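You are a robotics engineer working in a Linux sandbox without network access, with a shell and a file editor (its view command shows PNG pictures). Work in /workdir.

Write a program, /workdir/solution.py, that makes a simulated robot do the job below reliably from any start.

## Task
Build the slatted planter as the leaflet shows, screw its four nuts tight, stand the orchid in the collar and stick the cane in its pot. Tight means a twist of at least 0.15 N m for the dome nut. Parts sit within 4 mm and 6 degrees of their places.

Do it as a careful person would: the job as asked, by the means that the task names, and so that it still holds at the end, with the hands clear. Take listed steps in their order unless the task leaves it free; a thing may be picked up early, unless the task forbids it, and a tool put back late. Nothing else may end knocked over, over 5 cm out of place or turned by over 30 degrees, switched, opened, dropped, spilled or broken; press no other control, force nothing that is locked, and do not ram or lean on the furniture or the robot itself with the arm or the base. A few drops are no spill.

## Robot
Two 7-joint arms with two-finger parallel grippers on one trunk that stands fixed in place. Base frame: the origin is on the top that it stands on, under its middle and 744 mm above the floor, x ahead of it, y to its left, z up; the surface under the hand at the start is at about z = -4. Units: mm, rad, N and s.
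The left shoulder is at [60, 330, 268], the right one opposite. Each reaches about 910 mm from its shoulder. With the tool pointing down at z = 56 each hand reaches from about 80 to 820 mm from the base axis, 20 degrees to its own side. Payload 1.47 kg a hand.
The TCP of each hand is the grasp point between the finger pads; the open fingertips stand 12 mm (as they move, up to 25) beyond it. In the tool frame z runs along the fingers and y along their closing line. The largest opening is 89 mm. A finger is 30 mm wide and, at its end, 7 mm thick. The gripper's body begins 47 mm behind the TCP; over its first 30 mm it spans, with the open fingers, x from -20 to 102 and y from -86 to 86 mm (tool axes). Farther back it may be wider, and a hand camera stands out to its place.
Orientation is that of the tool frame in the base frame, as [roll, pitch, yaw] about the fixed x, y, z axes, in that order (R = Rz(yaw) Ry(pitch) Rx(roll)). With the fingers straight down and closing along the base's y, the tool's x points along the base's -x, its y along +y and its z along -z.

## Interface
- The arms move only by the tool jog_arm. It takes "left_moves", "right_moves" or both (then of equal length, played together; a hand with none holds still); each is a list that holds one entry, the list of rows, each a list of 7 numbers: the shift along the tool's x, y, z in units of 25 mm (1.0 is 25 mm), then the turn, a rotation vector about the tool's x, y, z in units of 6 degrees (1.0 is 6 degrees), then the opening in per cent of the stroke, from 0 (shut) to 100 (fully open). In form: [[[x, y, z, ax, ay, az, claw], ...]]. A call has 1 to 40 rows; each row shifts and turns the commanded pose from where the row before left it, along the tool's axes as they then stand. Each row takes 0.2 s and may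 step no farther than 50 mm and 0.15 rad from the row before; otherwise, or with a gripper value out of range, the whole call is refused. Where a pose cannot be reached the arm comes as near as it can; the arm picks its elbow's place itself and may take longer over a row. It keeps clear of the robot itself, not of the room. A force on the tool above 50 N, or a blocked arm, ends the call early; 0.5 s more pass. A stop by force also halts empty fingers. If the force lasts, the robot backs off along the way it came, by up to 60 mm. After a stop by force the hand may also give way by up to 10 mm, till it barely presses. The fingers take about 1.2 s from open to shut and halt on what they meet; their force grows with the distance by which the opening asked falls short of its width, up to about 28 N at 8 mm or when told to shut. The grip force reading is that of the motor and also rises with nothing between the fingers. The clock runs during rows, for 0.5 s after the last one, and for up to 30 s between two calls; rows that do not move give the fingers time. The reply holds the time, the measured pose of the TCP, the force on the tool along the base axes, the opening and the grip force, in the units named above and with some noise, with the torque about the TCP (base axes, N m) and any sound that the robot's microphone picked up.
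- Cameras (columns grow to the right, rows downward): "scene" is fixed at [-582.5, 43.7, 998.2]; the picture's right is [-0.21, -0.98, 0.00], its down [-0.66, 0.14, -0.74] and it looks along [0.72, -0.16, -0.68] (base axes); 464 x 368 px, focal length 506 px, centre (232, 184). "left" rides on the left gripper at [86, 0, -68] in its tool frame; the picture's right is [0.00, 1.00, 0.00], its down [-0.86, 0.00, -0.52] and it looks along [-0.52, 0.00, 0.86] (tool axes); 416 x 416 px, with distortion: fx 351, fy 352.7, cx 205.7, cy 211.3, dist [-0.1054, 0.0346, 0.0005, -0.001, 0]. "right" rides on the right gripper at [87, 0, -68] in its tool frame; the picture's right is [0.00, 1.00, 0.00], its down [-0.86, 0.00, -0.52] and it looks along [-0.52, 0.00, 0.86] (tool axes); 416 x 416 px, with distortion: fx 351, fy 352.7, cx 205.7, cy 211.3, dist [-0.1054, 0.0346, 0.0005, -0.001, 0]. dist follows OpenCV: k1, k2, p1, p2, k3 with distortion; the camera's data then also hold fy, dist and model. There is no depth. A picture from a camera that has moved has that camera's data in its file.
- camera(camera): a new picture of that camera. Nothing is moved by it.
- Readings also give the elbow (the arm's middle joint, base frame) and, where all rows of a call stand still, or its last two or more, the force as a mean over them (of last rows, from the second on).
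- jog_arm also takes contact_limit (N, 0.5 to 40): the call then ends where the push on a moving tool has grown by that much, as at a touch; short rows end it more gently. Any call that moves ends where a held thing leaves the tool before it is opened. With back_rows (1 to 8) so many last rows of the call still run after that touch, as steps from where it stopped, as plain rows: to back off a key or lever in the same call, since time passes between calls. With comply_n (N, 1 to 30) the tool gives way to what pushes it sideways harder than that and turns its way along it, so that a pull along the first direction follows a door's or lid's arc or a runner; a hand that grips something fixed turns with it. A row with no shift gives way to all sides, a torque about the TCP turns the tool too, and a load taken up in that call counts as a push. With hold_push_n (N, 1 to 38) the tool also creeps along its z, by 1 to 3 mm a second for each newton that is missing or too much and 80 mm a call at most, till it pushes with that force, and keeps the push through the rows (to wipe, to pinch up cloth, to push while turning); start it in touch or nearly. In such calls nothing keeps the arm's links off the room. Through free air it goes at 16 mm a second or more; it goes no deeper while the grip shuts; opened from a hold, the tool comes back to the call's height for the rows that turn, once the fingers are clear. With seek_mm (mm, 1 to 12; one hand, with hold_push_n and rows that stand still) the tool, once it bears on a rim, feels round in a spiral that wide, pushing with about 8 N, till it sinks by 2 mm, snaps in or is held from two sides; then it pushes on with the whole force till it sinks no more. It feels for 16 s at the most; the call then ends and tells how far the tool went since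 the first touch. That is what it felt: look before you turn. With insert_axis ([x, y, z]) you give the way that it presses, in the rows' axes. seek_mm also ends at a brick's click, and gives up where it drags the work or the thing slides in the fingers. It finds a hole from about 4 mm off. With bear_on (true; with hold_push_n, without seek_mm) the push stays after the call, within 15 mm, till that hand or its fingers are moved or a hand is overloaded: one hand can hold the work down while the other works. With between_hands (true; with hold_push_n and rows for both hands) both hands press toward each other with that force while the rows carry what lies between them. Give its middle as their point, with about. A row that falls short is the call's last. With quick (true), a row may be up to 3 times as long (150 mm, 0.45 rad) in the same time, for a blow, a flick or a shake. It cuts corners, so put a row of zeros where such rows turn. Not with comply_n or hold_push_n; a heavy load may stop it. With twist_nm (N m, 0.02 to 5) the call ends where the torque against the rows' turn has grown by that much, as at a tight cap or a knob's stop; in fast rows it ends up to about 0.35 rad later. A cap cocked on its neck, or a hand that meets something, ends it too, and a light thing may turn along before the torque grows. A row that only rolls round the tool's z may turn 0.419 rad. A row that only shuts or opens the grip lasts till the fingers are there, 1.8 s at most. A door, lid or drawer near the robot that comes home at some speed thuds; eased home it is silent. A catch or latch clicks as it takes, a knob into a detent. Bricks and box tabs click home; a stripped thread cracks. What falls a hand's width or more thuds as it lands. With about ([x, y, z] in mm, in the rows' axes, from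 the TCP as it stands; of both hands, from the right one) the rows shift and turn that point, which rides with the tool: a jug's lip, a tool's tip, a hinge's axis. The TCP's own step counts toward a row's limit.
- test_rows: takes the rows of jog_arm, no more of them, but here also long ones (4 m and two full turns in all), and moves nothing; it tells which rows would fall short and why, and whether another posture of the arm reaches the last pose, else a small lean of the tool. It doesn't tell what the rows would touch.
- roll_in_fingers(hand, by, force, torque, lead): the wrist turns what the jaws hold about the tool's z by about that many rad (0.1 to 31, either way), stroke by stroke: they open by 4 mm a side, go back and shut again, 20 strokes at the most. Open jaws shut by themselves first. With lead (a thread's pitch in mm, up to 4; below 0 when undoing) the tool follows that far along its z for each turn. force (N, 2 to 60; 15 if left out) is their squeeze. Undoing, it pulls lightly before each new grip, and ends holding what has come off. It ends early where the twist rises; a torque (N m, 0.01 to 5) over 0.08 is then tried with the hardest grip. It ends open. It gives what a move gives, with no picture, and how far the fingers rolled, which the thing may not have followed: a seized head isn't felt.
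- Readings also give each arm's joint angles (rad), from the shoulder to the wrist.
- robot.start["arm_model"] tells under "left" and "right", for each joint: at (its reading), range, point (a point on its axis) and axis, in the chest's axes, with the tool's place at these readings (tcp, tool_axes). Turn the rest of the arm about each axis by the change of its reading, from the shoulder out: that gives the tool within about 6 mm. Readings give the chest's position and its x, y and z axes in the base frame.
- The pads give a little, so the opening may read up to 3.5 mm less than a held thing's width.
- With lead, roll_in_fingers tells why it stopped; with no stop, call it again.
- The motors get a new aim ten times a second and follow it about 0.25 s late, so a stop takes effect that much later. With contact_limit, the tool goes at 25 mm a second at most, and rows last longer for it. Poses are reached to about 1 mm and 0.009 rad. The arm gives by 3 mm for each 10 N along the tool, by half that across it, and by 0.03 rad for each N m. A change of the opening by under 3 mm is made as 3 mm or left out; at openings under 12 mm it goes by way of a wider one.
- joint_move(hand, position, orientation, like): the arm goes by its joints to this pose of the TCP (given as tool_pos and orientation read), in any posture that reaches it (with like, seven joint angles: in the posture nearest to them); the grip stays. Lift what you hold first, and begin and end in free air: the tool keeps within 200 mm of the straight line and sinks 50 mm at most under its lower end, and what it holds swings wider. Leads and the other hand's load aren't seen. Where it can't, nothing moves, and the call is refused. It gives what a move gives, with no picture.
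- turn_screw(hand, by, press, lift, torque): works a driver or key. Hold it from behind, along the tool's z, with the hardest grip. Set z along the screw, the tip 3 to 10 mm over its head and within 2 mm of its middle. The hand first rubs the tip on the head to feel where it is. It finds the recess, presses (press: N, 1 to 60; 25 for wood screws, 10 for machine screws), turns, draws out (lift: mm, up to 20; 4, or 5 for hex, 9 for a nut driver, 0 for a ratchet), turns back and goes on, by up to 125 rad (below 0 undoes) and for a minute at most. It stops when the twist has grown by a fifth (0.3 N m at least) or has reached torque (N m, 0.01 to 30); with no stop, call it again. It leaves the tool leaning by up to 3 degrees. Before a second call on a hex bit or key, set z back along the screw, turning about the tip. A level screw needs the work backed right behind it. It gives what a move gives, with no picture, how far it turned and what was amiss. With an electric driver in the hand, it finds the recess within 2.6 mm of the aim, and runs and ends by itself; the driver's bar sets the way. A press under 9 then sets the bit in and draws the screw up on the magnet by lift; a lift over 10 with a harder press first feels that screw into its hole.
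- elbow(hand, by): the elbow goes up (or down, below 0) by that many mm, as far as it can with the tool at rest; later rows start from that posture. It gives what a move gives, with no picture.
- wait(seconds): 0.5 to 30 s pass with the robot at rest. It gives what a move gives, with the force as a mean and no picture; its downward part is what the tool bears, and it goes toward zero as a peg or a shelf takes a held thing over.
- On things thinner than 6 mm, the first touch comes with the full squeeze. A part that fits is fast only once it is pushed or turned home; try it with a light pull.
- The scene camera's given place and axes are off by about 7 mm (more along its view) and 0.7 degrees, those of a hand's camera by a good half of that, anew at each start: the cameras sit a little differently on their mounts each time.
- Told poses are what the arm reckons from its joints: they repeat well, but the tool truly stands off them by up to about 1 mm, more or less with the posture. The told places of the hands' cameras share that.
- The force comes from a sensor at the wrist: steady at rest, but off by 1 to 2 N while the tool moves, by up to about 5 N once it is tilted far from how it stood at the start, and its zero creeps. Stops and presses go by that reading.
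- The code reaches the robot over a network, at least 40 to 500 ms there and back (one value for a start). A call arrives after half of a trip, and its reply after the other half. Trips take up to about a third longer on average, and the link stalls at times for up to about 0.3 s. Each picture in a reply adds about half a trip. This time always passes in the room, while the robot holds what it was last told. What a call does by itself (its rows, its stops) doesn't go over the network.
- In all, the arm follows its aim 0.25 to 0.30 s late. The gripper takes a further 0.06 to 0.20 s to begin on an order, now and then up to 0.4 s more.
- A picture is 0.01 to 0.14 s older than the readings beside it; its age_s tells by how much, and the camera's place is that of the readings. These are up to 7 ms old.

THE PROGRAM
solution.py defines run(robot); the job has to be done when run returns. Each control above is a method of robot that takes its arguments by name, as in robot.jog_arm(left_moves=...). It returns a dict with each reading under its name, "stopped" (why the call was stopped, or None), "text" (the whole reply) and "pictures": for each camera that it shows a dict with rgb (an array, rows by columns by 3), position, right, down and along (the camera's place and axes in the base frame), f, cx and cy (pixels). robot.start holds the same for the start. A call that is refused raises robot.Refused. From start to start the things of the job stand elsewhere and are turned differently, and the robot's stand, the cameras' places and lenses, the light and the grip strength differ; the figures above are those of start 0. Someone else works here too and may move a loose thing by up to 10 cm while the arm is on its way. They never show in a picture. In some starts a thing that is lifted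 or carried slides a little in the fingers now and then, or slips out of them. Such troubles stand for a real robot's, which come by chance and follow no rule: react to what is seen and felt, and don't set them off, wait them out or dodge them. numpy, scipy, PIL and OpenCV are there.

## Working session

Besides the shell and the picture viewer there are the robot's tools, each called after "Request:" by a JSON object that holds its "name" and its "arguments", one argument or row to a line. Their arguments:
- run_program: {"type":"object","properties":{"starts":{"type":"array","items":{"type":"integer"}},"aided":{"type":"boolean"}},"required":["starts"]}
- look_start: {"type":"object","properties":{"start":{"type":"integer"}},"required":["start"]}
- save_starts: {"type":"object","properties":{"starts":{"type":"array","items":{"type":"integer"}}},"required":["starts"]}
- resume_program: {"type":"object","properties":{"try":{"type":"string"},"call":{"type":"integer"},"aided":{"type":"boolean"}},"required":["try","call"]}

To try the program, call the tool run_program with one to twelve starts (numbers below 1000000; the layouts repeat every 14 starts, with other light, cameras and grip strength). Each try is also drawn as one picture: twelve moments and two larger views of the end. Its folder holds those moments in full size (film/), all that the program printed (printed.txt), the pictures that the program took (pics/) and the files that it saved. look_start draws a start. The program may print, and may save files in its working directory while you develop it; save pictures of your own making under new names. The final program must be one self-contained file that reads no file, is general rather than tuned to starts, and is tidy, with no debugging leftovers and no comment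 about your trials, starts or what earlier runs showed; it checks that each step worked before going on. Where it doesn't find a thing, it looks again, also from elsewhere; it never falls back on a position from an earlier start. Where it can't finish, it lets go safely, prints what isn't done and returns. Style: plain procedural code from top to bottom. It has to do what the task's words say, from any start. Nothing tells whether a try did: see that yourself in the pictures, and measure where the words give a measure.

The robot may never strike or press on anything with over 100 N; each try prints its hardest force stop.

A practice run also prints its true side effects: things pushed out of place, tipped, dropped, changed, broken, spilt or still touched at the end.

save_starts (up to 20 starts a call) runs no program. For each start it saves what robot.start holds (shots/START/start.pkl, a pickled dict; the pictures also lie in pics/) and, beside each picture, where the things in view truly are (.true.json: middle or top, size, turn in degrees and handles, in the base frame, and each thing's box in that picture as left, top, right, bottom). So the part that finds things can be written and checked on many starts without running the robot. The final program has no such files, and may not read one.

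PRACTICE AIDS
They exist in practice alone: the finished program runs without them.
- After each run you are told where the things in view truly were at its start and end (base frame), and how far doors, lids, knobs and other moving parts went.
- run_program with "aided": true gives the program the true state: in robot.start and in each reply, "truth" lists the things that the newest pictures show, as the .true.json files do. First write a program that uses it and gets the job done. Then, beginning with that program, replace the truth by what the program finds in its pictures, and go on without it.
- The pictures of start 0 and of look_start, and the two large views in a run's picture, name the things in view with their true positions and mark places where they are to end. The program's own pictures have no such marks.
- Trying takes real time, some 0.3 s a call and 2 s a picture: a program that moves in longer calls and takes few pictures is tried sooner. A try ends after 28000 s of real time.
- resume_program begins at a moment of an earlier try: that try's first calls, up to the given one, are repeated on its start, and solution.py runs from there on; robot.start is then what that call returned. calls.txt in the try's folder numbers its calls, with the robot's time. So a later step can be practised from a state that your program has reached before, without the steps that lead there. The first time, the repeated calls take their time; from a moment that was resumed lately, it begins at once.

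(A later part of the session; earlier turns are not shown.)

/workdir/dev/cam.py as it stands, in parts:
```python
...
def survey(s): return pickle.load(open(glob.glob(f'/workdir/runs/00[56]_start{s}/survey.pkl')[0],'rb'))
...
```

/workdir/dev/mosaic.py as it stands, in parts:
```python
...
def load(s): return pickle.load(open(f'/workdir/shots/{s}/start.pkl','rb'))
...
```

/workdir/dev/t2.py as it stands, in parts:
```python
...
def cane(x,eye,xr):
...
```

```bash
mkdir -p /workdir/src && cd /workdir/src && cat > p1_geometry.py <<'E'
"""Builds the slatted planter, screws its nuts tight and puts in the orchid and its cane.

Lengths are in mm. A pose is a 4 x 4 matrix, in the base frame unless its name says otherwise.
A thing is a dict with a kind and a pose, whose origin is the middle of the thing's underside.
"""
from itertools import product
from types import SimpleNamespace

import cv2
import numpy as np
from numpy.linalg import inv, norm
from scipy.spatial.transform import Rotation

HANDS = ("left", "right")
OTHER = {"left": "right", "right": "left"}
X, Y, Z = 0, 1, 2


# ---------------------------------------------------------------- poses

def wrap(angle):
    return (angle + np.pi) % (2 * np.pi) - np.pi


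def ramp(value, low, high):
    return np.clip((value - low) / (high - low), 0, 1)


def turn(axis, angle):
    """Rotation matrices about a coordinate axis, for one angle or for an array of them."""
    angle = np.asarray(angle, float)
    i, j = (axis + 1) % 3, (axis + 2) % 3
    matrix = np.zeros(angle.shape + (3, 3))
    matrix[..., axis, axis] = 1
    matrix[..., i, i] = matrix[..., j, j] = np.cos(angle)
    matrix[..., j, i] = np.sin(angle)
    matrix[..., i, j] = -np.sin(angle)
    return matrix


def make_pose(position, rotation):
    pose = np.eye(4)
    pose[:3, :3] = rotation
    pose[:3, 3] = position
    return pose


def shift(x=0.0, y=0.0, z=0.0):
    return make_pose((x, y, z), np.eye(3))


def spin(axis, degrees):
    return make_pose((0, 0, 0), turn(axis, np.radians(degrees)))


def step_pose(step):
    """The pose for six numbers: a shift and a rotation vector."""
    return make_pose(step[:3], Rotation.from_rotvec(step[3:]).as_matrix())


def step_between(start, end):
    """The shift and the rotation vector that lead from one pose to another, in the first one's axes."""
    relative = inv(start) @ end
    return np.r_[relative[:3, 3], Rotation.from_matrix(relative[:3, :3]).as_rotvec()]


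def apply(pose, points):
    return np.asarray(points) @ pose[:3, :3].T + pose[:3, 3]


def heading(vector):
    return np.degrees(np.arctan2(vector[Y], vector[X]))


def tilt(pose):
    return np.degrees(np.arccos(np.clip(pose[Z, Z], -1, 1)))


def apart(first, second):
    """The level distance between two poses."""
    return norm(first[:2, 3] - second[:2, 3])


DOWN = spin(Y, 180)  # the fingers point down and the camera looks toward +x


# ---------------------------------------------------------------- the things

SLAT_HEIGHT = 14
DECK_TOP = 28
ROD_OFFSET = 56
ROD_TIP = 105.4
STACK_TOP = 98
SOIL_TOP = 96
RODS = [(x, y) for x in (-ROD_OFFSET, ROD_OFFSET) for y in (-ROD_OFFSET, ROD_OFFSET)]


def block(x, y, bottom, top, half_x, half_y, corner=0):
    """A solid: middle, half sizes and the radius of its upright corners."""
    return x, y, (bottom + top) / 2, half_x, half_y, (top - bottom) / 2, corner


def post(x, y, bottom, top, radius):
    return block(x, y, bottom, top, radius, radius, radius)


def shoot(*knots):
    """Solids along a leaf or a stem in the plant's plane; a knot is x, z and half the width."""
    points = np.vstack([np.linspace(a, b, int(norm(np.subtract(a, b)) / 5) + 1) for a, b in zip(knots, knots[1:])])
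    return [block(x, 0, z - 2.5, z + 2.5, 2.5, half) for x, z, half in points]


FLOWERS = [(-25, 173), (-45, 193), (-72, 188)]
SOLIDS = {kind: np.array(solids, float) for kind, solids in {
    "slat": [block(0, 0, 0, SLAT_HEIGHT, 74, 9)],
    "nut": [post(0, 0, 0, 10, 11.2), post(0, 0, 10, 18, 8)],
    "frame": [block(x, 0, 0, 14, 9, 74) for x in (-ROD_OFFSET, ROD_OFFSET)]
    + [block(0, y, 14, DECK_TOP, 74, 9) for y in range(-56, 57, 28)]
    + [post(x, y, DECK_TOP, ROD_TIP, 2.7) for x, y in RODS] + [post(0, 0, DECK_TOP, 38, 27.2)],
    "orchid": [post(0, 0, 0, 40, 22), post(0, 0, 40, 82, 23.6), post(0, 0, 82, 98, 27.5)]
    + [block(x, 0, z - 13, z + 13, 13, 6) for x, z in FLOWERS]
    + shoot((-12, 98, 2), (-13, 130, 2), (-18, 160, 2))
    + shoot((-12, 98, 4), (-30, 106, 11), (-45, 112, 11), (-58, 113, 8), (-66, 110, 3))
    + shoot((13, 100, 4), (28, 110, 10), (42, 117, 11), (55, 119, 8), (62, 116, 3))
    + shoot((12, 100, 3), (19, 120, 7), (27, 135, 8), (36, 141, 6), (42, 136, 3)),
    "holder": [block(0, 0, 0, 3, 30, 30), block(0, 0, 3, 34, 22, 22)],
    "cane": [post(0, 0, 0, 116, 3.1), post(0, 0, 116, 130, 6.8)],
    "leaflet": [block(95 + 0.25 * z, 0, z, z + 15, 97 - 0.25 * z, 210) for z in range(0, 270, 15)],
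    "wall": [block(500, 0, -1000, 2000, 500, 3000)],
    "table": [block(0, 0, -1000, 0, 3000, 3000)],
    "trunk": [post(0, 0, 0, 100, 55), block(0, 0, 100, 140, 35, 80), post(0, 0, 140, 1200, 25)],
}.items()}


def distance_to(solids, points):
    """The distance of points from the nearest of some solids; it is below zero inside."""
    beyond = abs(points[..., None, :] - solids[:, :3]) - solids[:, 3:6]
    x, y, z = beyond[..., X] + solids[:, 6], beyond[..., Y] + solids[:, 6], beyond[..., Z]
    level = np.hypot(np.maximum(x, 0), np.maximum(y, 0)) + np.minimum(np.maximum(x, y), 0) - solids[:, 6]
    return (np.hypot(np.maximum(level, 0), np.maximum(z, 0)) + np.minimum(np.maximum(level, z), 0)).min(-1)


def corners(solids):
    """The eight corners of each solid."""
    return solids[:, None, :3] + solids[:, None, 3:6] * list(product((-1, 1), repeat=3))


def gap(balls, things, enough=60.0):
    """The least room between things and a set of balls (x, y, z, radius), or each of many such sets."""
    room = np.full(balls.shape[:-1], enough)
    for thing in things:
        solids = SOLIDS[thing["kind"]]
        local = apply(inv(thing["pose"]), balls[..., :3])
        reach = balls[..., 3:] + enough
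        ends = corners(solids)
        near = np.all((local > ends.min((0, 1)) - reach) & (local < ends.max((0, 1)) + reach), -1)
        room[near] = np.minimum(room[near], distance_to(solids, local[near]) - balls[near][:, 3])
    return room.min(-1)


def moved(pose, balls):
    return np.concatenate([apply(pose, balls[..., :3]), balls[..., 3:]], -1)


def chain(start, end, count):
    return list(np.linspace(start, end, count))


LOAD_BALLS = {kind: np.array(balls) for kind, balls in {
    "slat": chain((-67, 0, 7, 9), (67, 0, 7, 9), 13),
    "nut": [(0, 0, 8, 12)],
    "orchid": chain((0, 0, 18, 26), (0, 0, 85, 29), 4) + chain((-58, 0, 112, 12), (55, 0, 118, 12), 6)
    + [(33, 0, 136, 12)] + [(x, 0, z, 14) for x, z in FLOWERS],
    "cane": chain((0, 0, 4, 4), (0, 0, 123, 8), 16),
}.items()}


# ---------------------------------------------------------------- the arms

SHOULDER = {"left": np.array([60.0, 330.0, 268.0]), "right": np.array([60.0, -330.0, 268.0])}
MIRROR = {"left": -1, "right": 1}
JOINT_LOW = np.array([-3.054, -2.024, -3.054, -0.052, -3.054, -1.658, -3.054])
JOINT_HIGH = np.array([3.054, 2.059, 3.054, 3.159, 3.054, 3.106, 3.054])
UPPER_ARM = np.array([52.5, 0.0, 293.0])
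FOREARM = np.array([-77.5, 0.0, 342.5])
WRIST = np.array([-76.0, 0.0, 246.8])
STROKE = 88.8
LINK_BALLS = [np.array(balls, float) for balls in (
    chain((0, 0, -240, 62), (0, 0, -60, 50), 4),
    [(0, 0, 0, 50), (0, 65, 0, 48), (0, 65, 60, 48), (0, 45, 110, 48), (0, 0, 130, 48), (0, 0, 190, 45)],
    [(0, 0, 240, 45), (25, 0, 285, 48), (52, -65, 293, 45)],
    [(-30, -65, 50, 45), (-70, -55, 110, 45)] + chain((-77, -5, 130, 45), (-77, 0, 240, 42), 3),
    [(0, -40, -60, 42), (0, -50, 0, 45), (0, 0, 0, 45)],
    [(-76, 0, 10, 52), (-38, 10, 15, 50), (-76, 0, 55, 42)],
)]


def fingertip(width):
    """How far the fingertips stand beyond the TCP at an opening."""
    return np.sqrt(55**2 - (width / 2 - 8.9) ** 2) - 30


def hand_balls(width):
    """Balls that fill the gripper and its camera, in the tool frame."""
    tip, pad = fingertip(width), width / 2
    swing = np.arcsin((pad - 8.9) / 55) + 0.45
    knuckle = (0, 35 + 51 * np.sin(swing), 51 * np.cos(swing) - 91, 8)
    side = [(x, pad + 3.5, tip - z, 3.7) for x in np.linspace(-12.5, 12.5, 5) for z in range(3, 42, 6)]
    side += chain((-4, pad + 8, tip - 17, 7), (-8, pad + 11, tip - 46, 8), 4)
    side += chain((4, pad + 8, tip - 17, 7), (8, pad + 11, tip - 46, 8), 4)
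    side += chain((0, pad + 18, tip - 52, 12), knuckle, 4) + chain(knuckle, (0, 45, -85, 8), 3)
    side += chain((0, pad + 8, tip - 56, 14), (0, 20, -70, 14), 3)
    side += [(x, y, -55, 8) for x in (-12, 0, 12) for y in range(6, 45, 12)]
    side += [(0, 10, -72, 23), (0, 31, -72, 23), (0, 25, -100, 29), (0, 14, -135, 36)]
    middle = [(0, 0, -175, 46), (92, 0, -84, 20), (-45, 0, -92, 17), (-45, 0, -110, 17)]
    middle += chain((36, 0, -122, 8), (75, 0, -98, 8), 4)
    return np.vstack([side, np.multiply(side, (1, -1, 1, 1)), middle])


def link_frames(hand, joints):
    """Origin and axes of each link from the foot to the tool, for one posture or for many."""
    q = np.asarray(joints) * np.resize((MIRROR[hand], 1), 7)
    shoulder = turn(Z, q[..., 0]) @ turn(Y, q[..., 1])
    upper = shoulder @ turn(Z, q[..., 2])
    fore = upper @ turn(Y, q[..., 3])
    cuff = fore @ turn(Z, q[..., 4])
    flange = cuff @ turn(Y, q[..., 5])
    root = np.broadcast_to(SHOULDER[hand], q.shape[:-1] + (3,))
    elbow = root + upper @ UPPER_ARM
    wrist = elbow + fore @ FOREARM
    return [(root, turn(Z, 0 * q[..., 0])), (root, shoulder), (root, upper), (elbow, fore), (wrist, cuff),
            (wrist, flange), (wrist + flange @ WRIST, flange @ turn(Z, q[..., 6] + np.pi))]


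def arm_balls(hand, joints, tool_balls):
    """Balls that fill an arm, followed by those that ride on its tool, for one posture or for many."""
    links = [balls * (1, MIRROR[hand], 1, 1) for balls in LINK_BALLS] + [tool_balls]
    centres = np.concatenate([origin[..., None, :] + balls[:, :3] @ np.swapaxes(axes, -1, -2)
                              for (origin, axes), balls in zip(link_frames(hand, joints), links)], -2)
    return np.concatenate([centres, np.broadcast_to(np.vstack(links)[:, 3:], centres.shape[:-1] + (1,))], -1)


def postures(hand, tool):
    """The postures that put the tool at a pose, in fine steps of the last joint."""
    reach = -apply(inv(tool), SHOULDER[hand])
    q7 = wrap(np.pi - np.arctan2(reach[Y], reach[X]) + np.radians(np.arange(-180, 180, 1.5)))
    flange = tool[:3, :3] @ turn(Z, -q7 - np.pi)
    span = tool[:3, 3] - flange @ WRIST - SHOULDER[hand]
    length = norm(span, axis=1)
    span /= length[:, None]
    a, b = norm(UPPER_ARM), norm(FOREARM)
    found = []
    with np.errstate(invalid="ignore", divide="ignore"):
        q4 = np.arccos(UPPER_ARM @ FOREARM / a / b) + np.arccos((length**2 - a * a - b * b) / (2 * a * b))
        wrist = UPPER_ARM + turn(Y, q4) @ FOREARM
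        bend = q4 - np.arctan2(wrist[:, X], wrist[:, Z])
        x, _, z = np.einsum("nji,nj->in", flange, span)
        for side in (1, -1):
            q6 = np.arctan2(-x, z) + side * np.arccos(np.cos(bend) / np.hypot(x, z))
            cuff = flange @ turn(Y, -q6)
            seen = np.einsum("nji,nj->in", cuff, span)
            q5 = np.arctan2(seen[Y], -seen[X])
            upper = cuff @ turn(Z, -q5) @ turn(Y, -q4)
            for lean in (1, -1):
                q1 = np.arctan2(lean * upper[:, Y, Z], lean * upper[:, X, Z])
                q2 = lean * np.arccos(upper[:, Z, Z])
                q3 = np.arctan2(lean * upper[:, Z, Y], -lean * upper[:, Z, X])
                found.append(np.column_stack([q1, q2, q3, q4, q5, wrap(q6), q7]))
        q = np.vstack(found) * np.resize((MIRROR[hand], 1), 7)
        return q[np.all((q > JOINT_LOW + 0.03) & (q < JOINT_HIGH - 0.03), axis=1)]


E
cat > p2_seeing.py <<'E'
# ---------------------------------------------------------------- pictures

def make_view(picture, hand, mount, robot_balls):
    """A picture prepared for measuring. The mount corrects the told place of the camera."""
    smooth = cv2.GaussianBlur(picture["rgb"].astype(np.float32), (0, 0), 0.7) + 4
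    red, green, blue = np.moveaxis(np.log(smooth), -1, 0)
    r, g, b = np.moveaxis(np.sqrt(smooth), -1, 0)
    axes = Rotation.from_matrix(np.column_stack([picture["right"], picture["down"], picture["along"]]))
    view = SimpleNamespace(hand=hand, lens=picture, mount=mount, told=make_pose(picture["position"], axes.as_matrix()),
                           colour=np.dstack([green, red - green, green - blue]),
                           contrast=np.dstack([(r + g + b) / 3, 2 * (r - g), g - b]),
                           free=np.ones(green.shape, np.uint8))
    balls = moved(inv(camera_pose(view)), robot_balls)
    balls = balls[(balls[:, Z] > balls[:, 3] + 5) & (norm(balls[:, :2], axis=1) < balls[:, Z] + balls[:, 3])]
    angles = np.arange(0, 2 * np.pi, 0.5)
    circle = np.column_stack([np.cos(angles), np.sin(angles), 0 * angles])
    for ball in balls:
        blank(view.free, to_pixels(view, ball[:3] + circle * (1.15 * ball[3] + 1.5)))
    return view


def camera_pose(view):
    return view.told @ step_pose(view.mount)


def to_pixels(view, points):
    """Where points, given in the camera's frame, show in the picture."""
    lens = view.lens
    k1, k2, p1, p2, _ = lens["dist"]
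    depth = np.maximum(points[..., Z], 1)
    x, y = points[..., X] / depth, points[..., Y] / depth
    r2 = np.minimum(x * x + y * y, 2)
    gain = 1 + k1 * r2 + k2 * r2 * r2
    u = x * gain + 2 * p1 * x * y * (r2 < 2) + p2 * (r2 + 2 * x * x) * (r2 < 2)
    v = y * gain + 2 * p2 * x * y * (r2 < 2) + p1 * (r2 + 2 * y * y) * (r2 < 2)
    return np.stack([u * lens["f"] + lens["cx"], v * lens["fy"] + lens["cy"]], -1)


def project(view, points):
    return to_pixels(view, apply(inv(camera_pose(view)), points))


def sample(image, pixels, how=cv2.INTER_LINEAR):
    """The image's values at a two-dimensional array of pixels; zero outside the image."""
    return cv2.remap(image, np.clip(pixels, -9, 9999).astype(np.float32), None, how)


def blank(mask, pixels):
    cv2.fillConvexPoly(mask, cv2.convexHull(np.round(np.clip(pixels, -1e4, 1e4)).astype(np.int32)), 0)


def unhidden(view, things):
    """The mask of the pixels that show neither the robot nor one of these things."""
    mask = view.free.copy()
    for thing in things:
        for points in apply(inv(camera_pose(view)) @ thing["pose"], corners(SOLIDS[thing["kind"]])):
            if points[:, Z].min() > 10:
                blank(mask, to_pixels(view, points))
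    return mask


# ---------------------------------------------------------------- finding things by colour and shape

def likeness(stuff, colour):
    """How much colours look like a stuff, from 0 to 1. They are given as differences from the table's."""
    light, red, yellow = np.moveaxis(colour, -1, 0)
    table = ramp(abs(red), 0.1, 0.05) * ramp(abs(yellow), 0.18, 0.11) * ramp(light, -1.1, -0.8)
    warm = ramp(red + 0.4 * yellow, 0.12, 0.24)
    if stuff == "table":
        return table
    if stuff == "wood":
        return warm
    if stuff == "dark":
        return warm * ramp(light, -0.15, -0.35)
    if stuff == "brass":
        return ramp(yellow + 0.3 * red, 0.12, 0.26) * ramp(yellow - 0.6 * red, -0.05, 0.05)
    if stuff == "clay":
        return ramp(red, 0.25, 0.55)
    if stuff == "leaf":
        return ramp(red + 0.2 * light, -0.04, -0.16)
    return (1 - table) * (1 - 0.5 * warm) * ramp(light, -0.9, -0.3)


def level_map(job, views, masks, stuff, grid, height):
    """How well a stuff at this height over a grid of table points would agree with the views."""
    points = np.dstack([grid, np.full(grid.shape[:2], job.table + height)])
    total, weights = np.full(grid.shape[:2], 0.003), np.full(grid.shape[:2], 0.01)
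    for view, mask in zip(views, masks):
        local = apply(inv(camera_pose(view)), points).astype(np.float32)
        layers = np.dstack([likeness(stuff, view.colour - job.table_colour[view.hand]) * mask, mask])
        seen = sample(layers.astype(np.float32), to_pixels(view, local))
        weight = 500**2 / (local**2).sum(-1)
        total += weight * seen[..., 0]
        weights += weight * seen[..., 1]
    return (total / weights).astype(np.float32)


def make_grid(centre, reach, cell):
    steps = np.arange(-int(reach / cell), int(reach / cell) + 1) * cell
    return np.dstack(np.meshgrid(centre[X] + steps, centre[Y] + steps, indexing="ij"))


# kind: stuff, heights at which it is looked for, headings in degrees, least score
LOOKS = {
    "leaflet": ("paper", (8, 68, 128, 188, 248), range(0, 360, 3), 0.3),
    "frame": ("wood", (7, 26), range(0, 180, 3), 0.4),
    "orchid": ("clay", (10, 45, 75), [0], 0.35),
    "holder": ("wood", (2, 18, 32), range(0, 90, 6), 0.4),
    "slat": ("wood", (3, 12), range(0, 180, 3), 0.45),
    "nut": ("brass", (3, 9), [0], 0.35),
}


def sightings(job, views, kind, centre, reach, cell, known):
    """Places around a centre where the views show an upright thing of a kind, the likeliest first."""
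    stuff, heights, headings, least = LOOKS[kind]
    solids = SOLIDS[kind]
    grid = make_grid(centre, reach, cell)
    masks = [unhidden(view, known) for view in views]
    inside = [level_map(job, views, masks, stuff, grid, height) for height in heights]
    around = level_map(job, views, masks, "table", grid, 0)
    patch = make_grid((0, 0), norm(corners(solids)[..., :2], axis=-1).max() + 20, cell)

    def mean_over(image, weights):
        return cv2.filter2D(image, -1, (weights / weights.sum()).astype(np.float32), borderType=cv2.BORDER_CONSTANT)

    best, turned = np.full(grid.shape[:2], -1.0), np.zeros(grid.shape[:2])
    for degrees in headings:
        local = patch @ turn(Z, np.radians(degrees))[:2, :2]
        depths = [distance_to(solids[abs(solids[:, Z] - height) <= solids[:, 5]] * (1, 1, 0, 1, 1, 999, 1),
                              np.dstack([local, 0 * local[..., 0]])) for height in heights]
        outside = np.min(depths, 0)
        score = np.mean([mean_over(image, ramp(depth, cell / 2, -cell / 2)) for image, depth in zip(inside, depths)], 0)
        score += mean_over(around, ramp(abs(outside - 11), 4 + cell / 2, 4 - cell / 2)) - 1
        turned[score > best] = degrees
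        best = np.maximum(best, score)
    peaks = np.argwhere((best > least) & (best >= cv2.dilate(best, np.ones((5, 5)))))
    found = []
    for i, j in sorted(peaks, key=lambda peak: -best[tuple(peak)]):
        pose = shift(*grid[i, j], job.table) @ spin(Z, turned[i, j])
        if gap(moved(pose, np.array([[0, 0, heights[-1], 6.0]])), found + known) > 0:
            found.append({"kind": kind, "pose": pose, "score": best[i, j]})
    return found


E
cat > /workdir/dev/lib.py <<'E'
import sys,glob,pickle,time
for _f in sorted(glob.glob('/workdir/src/p*.py')): exec(compile(open(_f).read(),_f,'exec'))
np.set_printoptions(precision=2,suppress=True,linewidth=220)
KIND={'planter frame':'frame','dark slat':'slat','pale slat':'slat','dome nut':'nut','potted orchid':'orchid','orchid cane':'holder'}
def load_survey(s,n=12):
    d=pickle.load(open(glob.glob(f'/workdir/runs/00[56]_start{s}/survey.pkl')[0],'rb'))
    job=SimpleNamespace(table=-4.,mount={h:np.zeros(6) for h in HANDS},table_colour={})
    views=[]
    for v in d['views']:
        if v['cam']=='scene': continue
        balls=np.vstack([arm_balls(h,v['q'][h],hand_balls(88.8)) for h in HANDS])
        views.append(make_view(v,v['cam'],job.mount[v['cam']],balls))
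    views=views[:n]
    g=make_grid((300,0),150,6)*[1,2.2];P=np.dstack([g,0*g[...,0]-4])
    for h in HANDS:
        c=[sample(v.colour,project(v,P))[sample(v.free,project(v,P))>0] for v in views if v.hand==h]
        if c: job.table_colour[h]=np.median(np.vstack(c),0)
    T=[]
    for t in d['truth']:
        k=KIND.get(t['name'])
        if k:
            p=shift(*t['centre'][:2],t['foot_top_z'][0])@spin(Z,t['yaw'])
            if k=='orchid': p=p@shift(10.3)
            T.append(dict(kind=k,pose=p,name=t['name']))
    return job,views,T
def draw(view,things,scale=1,mask=True):
    im=view.lens['rgb'].copy()
    if mask: im[view.free==0]=im[view.free==0]//2+np.array([0,0,100],np.uint8)
    im=cv2.resize(im,None,fx=scale,fy=scale,interpolation=cv2.INTER_CUBIC)
    for t in things:
        for pts in apply(inv(camera_pose(view))@t['pose'],corners(SOLIDS[t['kind']])):
            if pts[:,2].min()>10:
                u=np.clip((to_pixels(view,pts)+.5)*scale-.5,-1e4,1e4)
                cv2.polylines(im,[cv2.convexHull(u.round().astype(np.int32))],True,(255,0,255),1)
    return im[::-1,::-1,::-1]
def mosaic(ims,cols,out='/workdir/dev/v.png'):
    ims=list(ims)
    while len(ims)%cols: ims.append(np.zeros_like(ims[0]))
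    cv2.imwrite(out,np.vstack([np.hstack(ims[i:i+cols]) for i in range(0,len(ims),cols)]))
E
cd /workdir/dev && cat > t6.py <<'E'
from lib import *
job,V,T=load_survey(1)
lf=dict(kind='leaflet',pose=shift(566,-182,-8)@spin(Z,-2)@shift(-96))
mosaic([draw(v,T+[lf,dict(kind='trunk',pose=shift())]) for v in V],4)
E
python3 t6.py
```

```text
(no output)
```

View /workdir/dev/v.png

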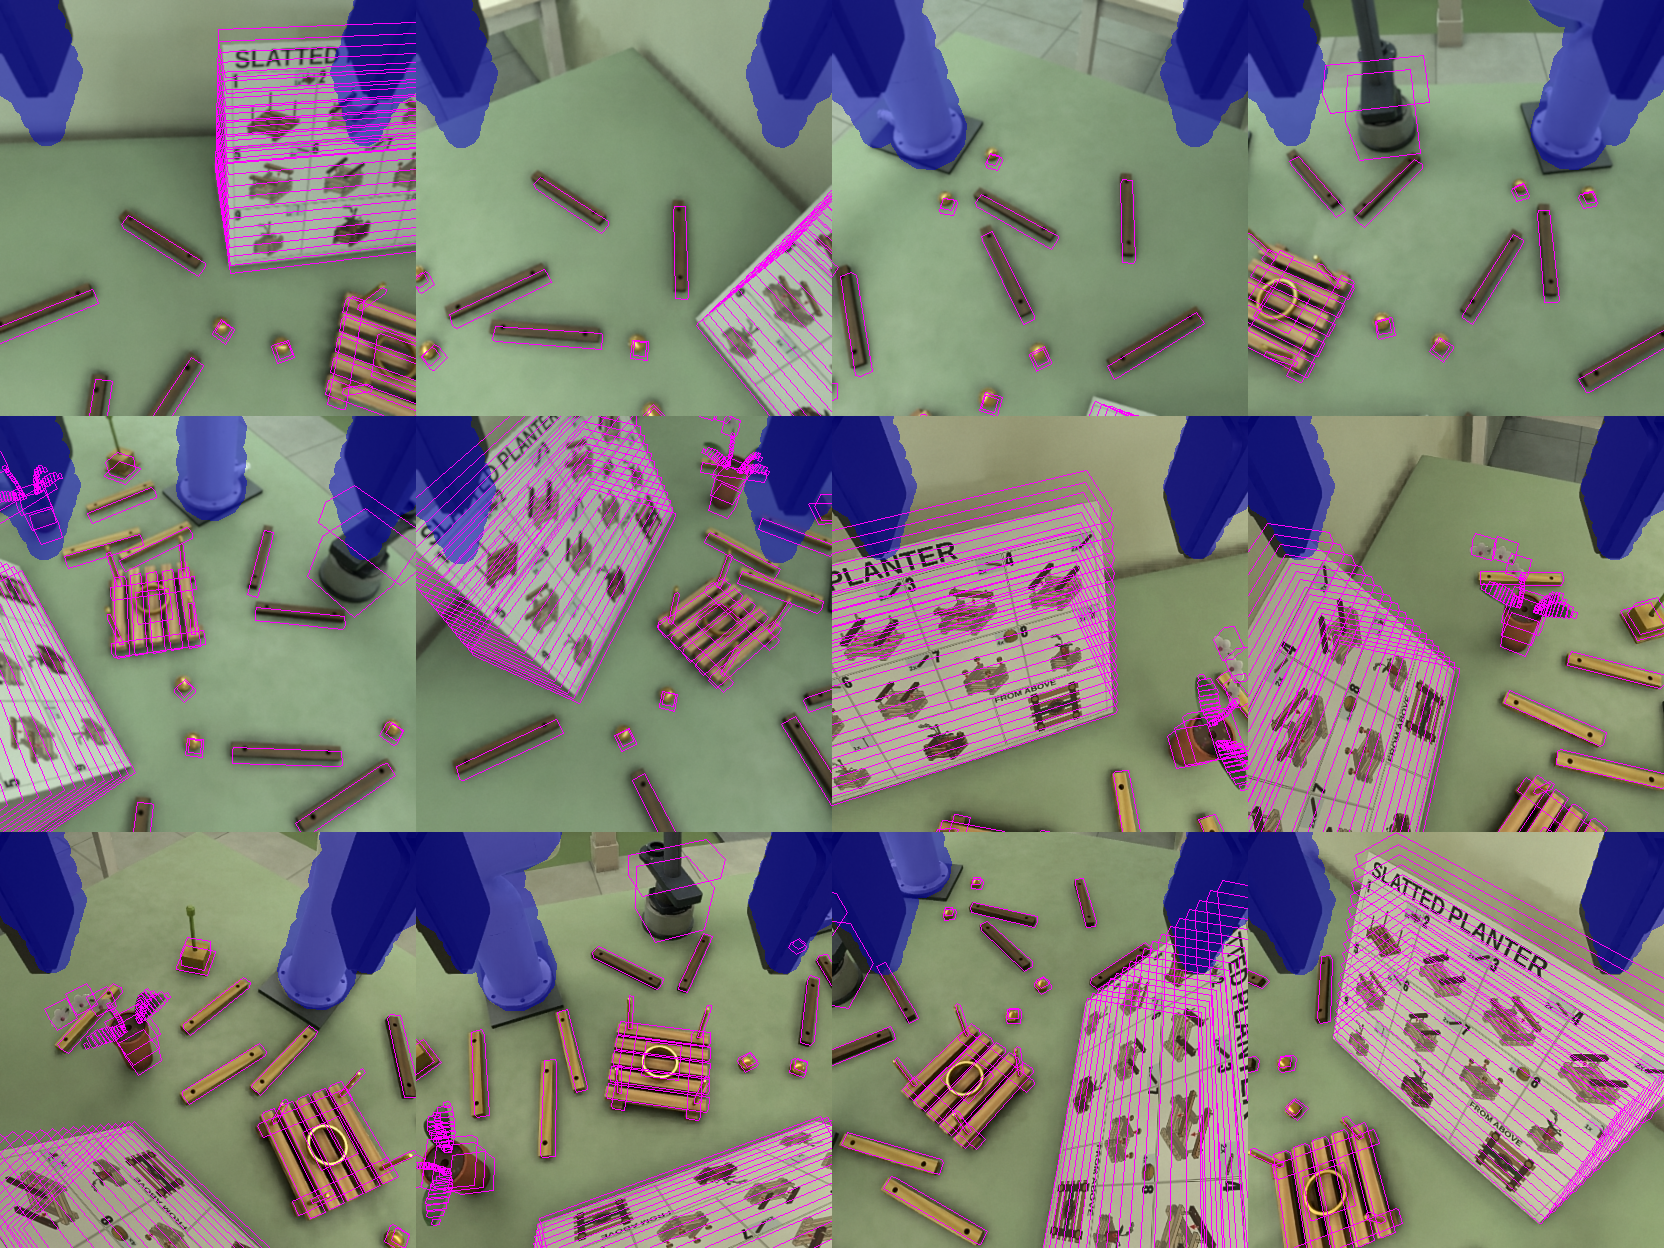

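```bash
cd /workdir/dev && cat > t7.py <<'E'
from lib import *
ims=[]
for s in map(int,sys.argv[1:]):
    job,V,T=load_survey(s)
    known=[];t0=time.time();out=[]
    for kind,cell,n in(('leaflet',8,1),('frame',5,1),('orchid',4,1),('holder',4,1),('slat',3,10),('nut',3,4)):
        F=sightings(job,V,kind,(400,0),800,cell,known)
        o=kind+':'
        for f in F[:n+2]:
            e=min([apart(f['pose'],t['pose']) for t in T if t['kind']==kind] or [0])
            o+=' %.2f'%f['score']+('(%d)'%e if e>7 else '')
            if kind=='leaflet': o+=' %s %d'%(f['pose'][:2,3],heading(f['pose'][:,0]))
        out.append(o);known+=F[:n]
    print(s,' | '.join(out),round(time.time()-t0))
    g=make_grid((400,0),900,4);m=level_map(job,V,[v.free for v in V],'table',g,0)
    im=cv2.cvtColor((m*200).astype('u1'),cv2.COLOR_GRAY2BGR)
    for t in known:
        for pts in apply(t['pose'],corners(SOLIDS[t['kind']][:1 if t['kind'] in('leaflet','orchid') else 9])):
            cv2.polylines(im,[cv2.convexHull(((pts[:,:2]-g[0,0])/4)[:,::-1].round().astype(np.int32))],True,(0,0,255),1)
    ims.append(im[::-1,::-1][30:-60])
mosaic(ims,4,f'/workdir/dev/v{sys.argv[1]}.png')
E
python3 t7.py 0 1 2 3 4 5 6 > o1.txt & python3 t7.py 7 8 9 10 11 12 13 > o2.txt; wait; cat o1.txt o2.txt
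```

```text
0 leaflet: 0.46 [248. 296.] 45 0.43 [ 408. -448.] -135 0.42 [ 464. -504.] -135 | frame: 0.70 | orchid: | holder: 0.66 0.60(140) 0.40(196) | slat: 0.78 0.76 0.72 0.71 0.71 0.67 0.66 0.64 0.63 0.61 0.47(274) | nut: 0.66 0.61 0.61 0.60(181) 7
1 leaflet: 0.30 [ 448. -184.] -3 | frame: 0.69 | orchid: 0.47(10) | holder: 0.71 | slat: 0.72 0.71 0.69 0.67 0.66 0.54 0.52 0.50(11) 0.49 0.47 | nut: 0.61 0.61(12) 0.57 0.53(7) 0.40(674) 7
2 leaflet: 0.44 [ 168. -456.] -177 0.43 [ 536. -152.] 3 0.40 [ 200. -584.] -93 | frame: 0.69(9) 0.48(238) | orchid: | holder: 0.83 0.51(240) 0.41(446) | slat: 0.92 0.83 0.83 0.82 0.79 0.79 0.78 0.78 0.77 0.75 | nut: 0.85 0.84 0.82 0.82(320) 7
3 leaflet: 0.39 [800. 152.] 168 0.38 [ 512. -288.] -3 0.36 [632. 432.] -23 | frame: 0.72 | orchid: 0.60(7) | holder: 0.81 0.42(169) 0.41(202) | slat: 0.88 0.87 0.75 0.74 0.71 0.66(8) 0.64 0.57 0.57 0.50 | nut: 0.73(69) 0.67 0.59 0.58 7
4 leaflet: 0.39 [ 408. -256.] -84 0.38 [ 464. -248.] -84 0.34 [424. 296.] 87 | frame: 0.59 0.41(282) | orchid: 0.56 | holder: 0.47(9) 0.42(250) 0.41(245) | slat: 0.76(8) 0.73 0.71 0.66 0.66 0.61 0.52 0.51(10) 0.47(10) 0.47 | nut: 0.78 0.67 0.65(87) 0.63 7
5 leaflet: 0.40 [ 552. -144.] 9 0.38 [392. 360.] 105 0.38 [ 792. -112.] -174 | frame: 0.72 | orchid: | holder: 0.71 0.47(263) | slat: 0.79 0.75 0.71 0.71 0.71 0.63 0.61 0.57(10) 0.50 | nut: 0.68 0.67 0.51 7
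6 leaflet: 0.47 [488. 432.] -102 0.47 [624. 400.] -102 0.47 [520. 424.] -102 | frame: 0.69 | orchid: 0.39(12) | holder: 0.72(8) 0.43(355) 0.42(284) | slat: 0.90 0.86 0.86 0.84 0.84 0.81 0.80 0.77 0.75 0.52 | nut: 0.86 0.84 0.83 0.79 7
7 leaflet: 0.40 [ 528. -152.] -12 0.35 [512. 368.] 81 0.34 [592. 360.] 81 | frame: 0.79 0.45(302) | orchid: 0.46(9) | holder: 0.84 0.45(210) 0.42(406) | slat: 0.85 0.85 0.83 0.83 0.81 0.78 0.76 0.73 0.70 0.64 | nut: 0.83 0.82 0.82(154) 0.82 7
8 leaflet: 0.51 [320. 488.] 90 0.51 [288. 488.] 90 0.50 [200. 488.] 90 | frame: 0.78 | orchid: 0.63 0.35(54) | holder: 0.80 0.43(246) 0.43(167) | slat: 0.91 0.90 0.89 0.88 0.88 0.87 0.84 0.83 0.72(8) 0.53 | nut: 0.84 0.84(265) 0.83 0.83 7
9 leaflet: 0.46 [344. 640.] -87 0.45 [496. 640.] -90 0.44 [448. 640.] -87 | frame: 0.77 | orchid: 0.57(11) | holder: 0.73 0.40(134) | slat: 0.86 0.85 0.85 0.84 0.84 0.76 0.74 0.74 0.73 0.72 | nut: 0.88 0.87 0.85 0.64(776) 0.60 7
10 leaflet: 0.47 [376. 344.] 90 0.47 [ 528. -192.] 3 0.47 [544. 344.] 90 | frame: 0.76 0.45(374) 0.43(86) | orchid: | holder: 0.87 0.43(96) 0.40(119) | slat: 0.91 0.89 0.87 0.87 0.87 0.87 0.82 0.81 0.79 0.74 | nut: 0.87 0.86 0.79 0.58 7
11 leaflet: 0.48 [384. 552.] -93 0.43 [616. 528.] -96 0.42 [ 536. -264.] -5 | frame: 0.70 0.42(273) | orchid: 0.38 | holder: 0.84 | slat: 0.77 0.76 0.75 0.74(12) 0.73 0.68 0.64 0.61 0.58 0.51 | nut: 0.79 0.79 0.72(7) 0.60 7
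12 leaflet: 0.45 [448. 664.] -87 0.44 [352. 656.] -84 0.44 [480. 464.] 3 | frame: 0.67 0.40(240) | orchid: 0.52 | holder: 0.73(11) 0.45(110) 0.44(77) | slat: 0.86(8) 0.85 0.75(11) 0.67(7) 0.66 0.66 0.65 0.64 0.64(17) 0.63 | nut: 0.83 0.79 0.69 0.63 7
13 leaflet: 0.41 [528. 248.] 3 0.39 [520. 328.] -3 0.39 [488. 344.] -12 | frame: 0.72 0.48(178) | orchid: 0.43(13) | holder: 0.75(7) 0.43(378) 0.40(634) | slat: 0.90 0.85 0.84 0.82 0.80 0.80 0.68 0.67 0.64 0.59 | nut: 0.89 0.83(88) 0.79 0.74 7
```

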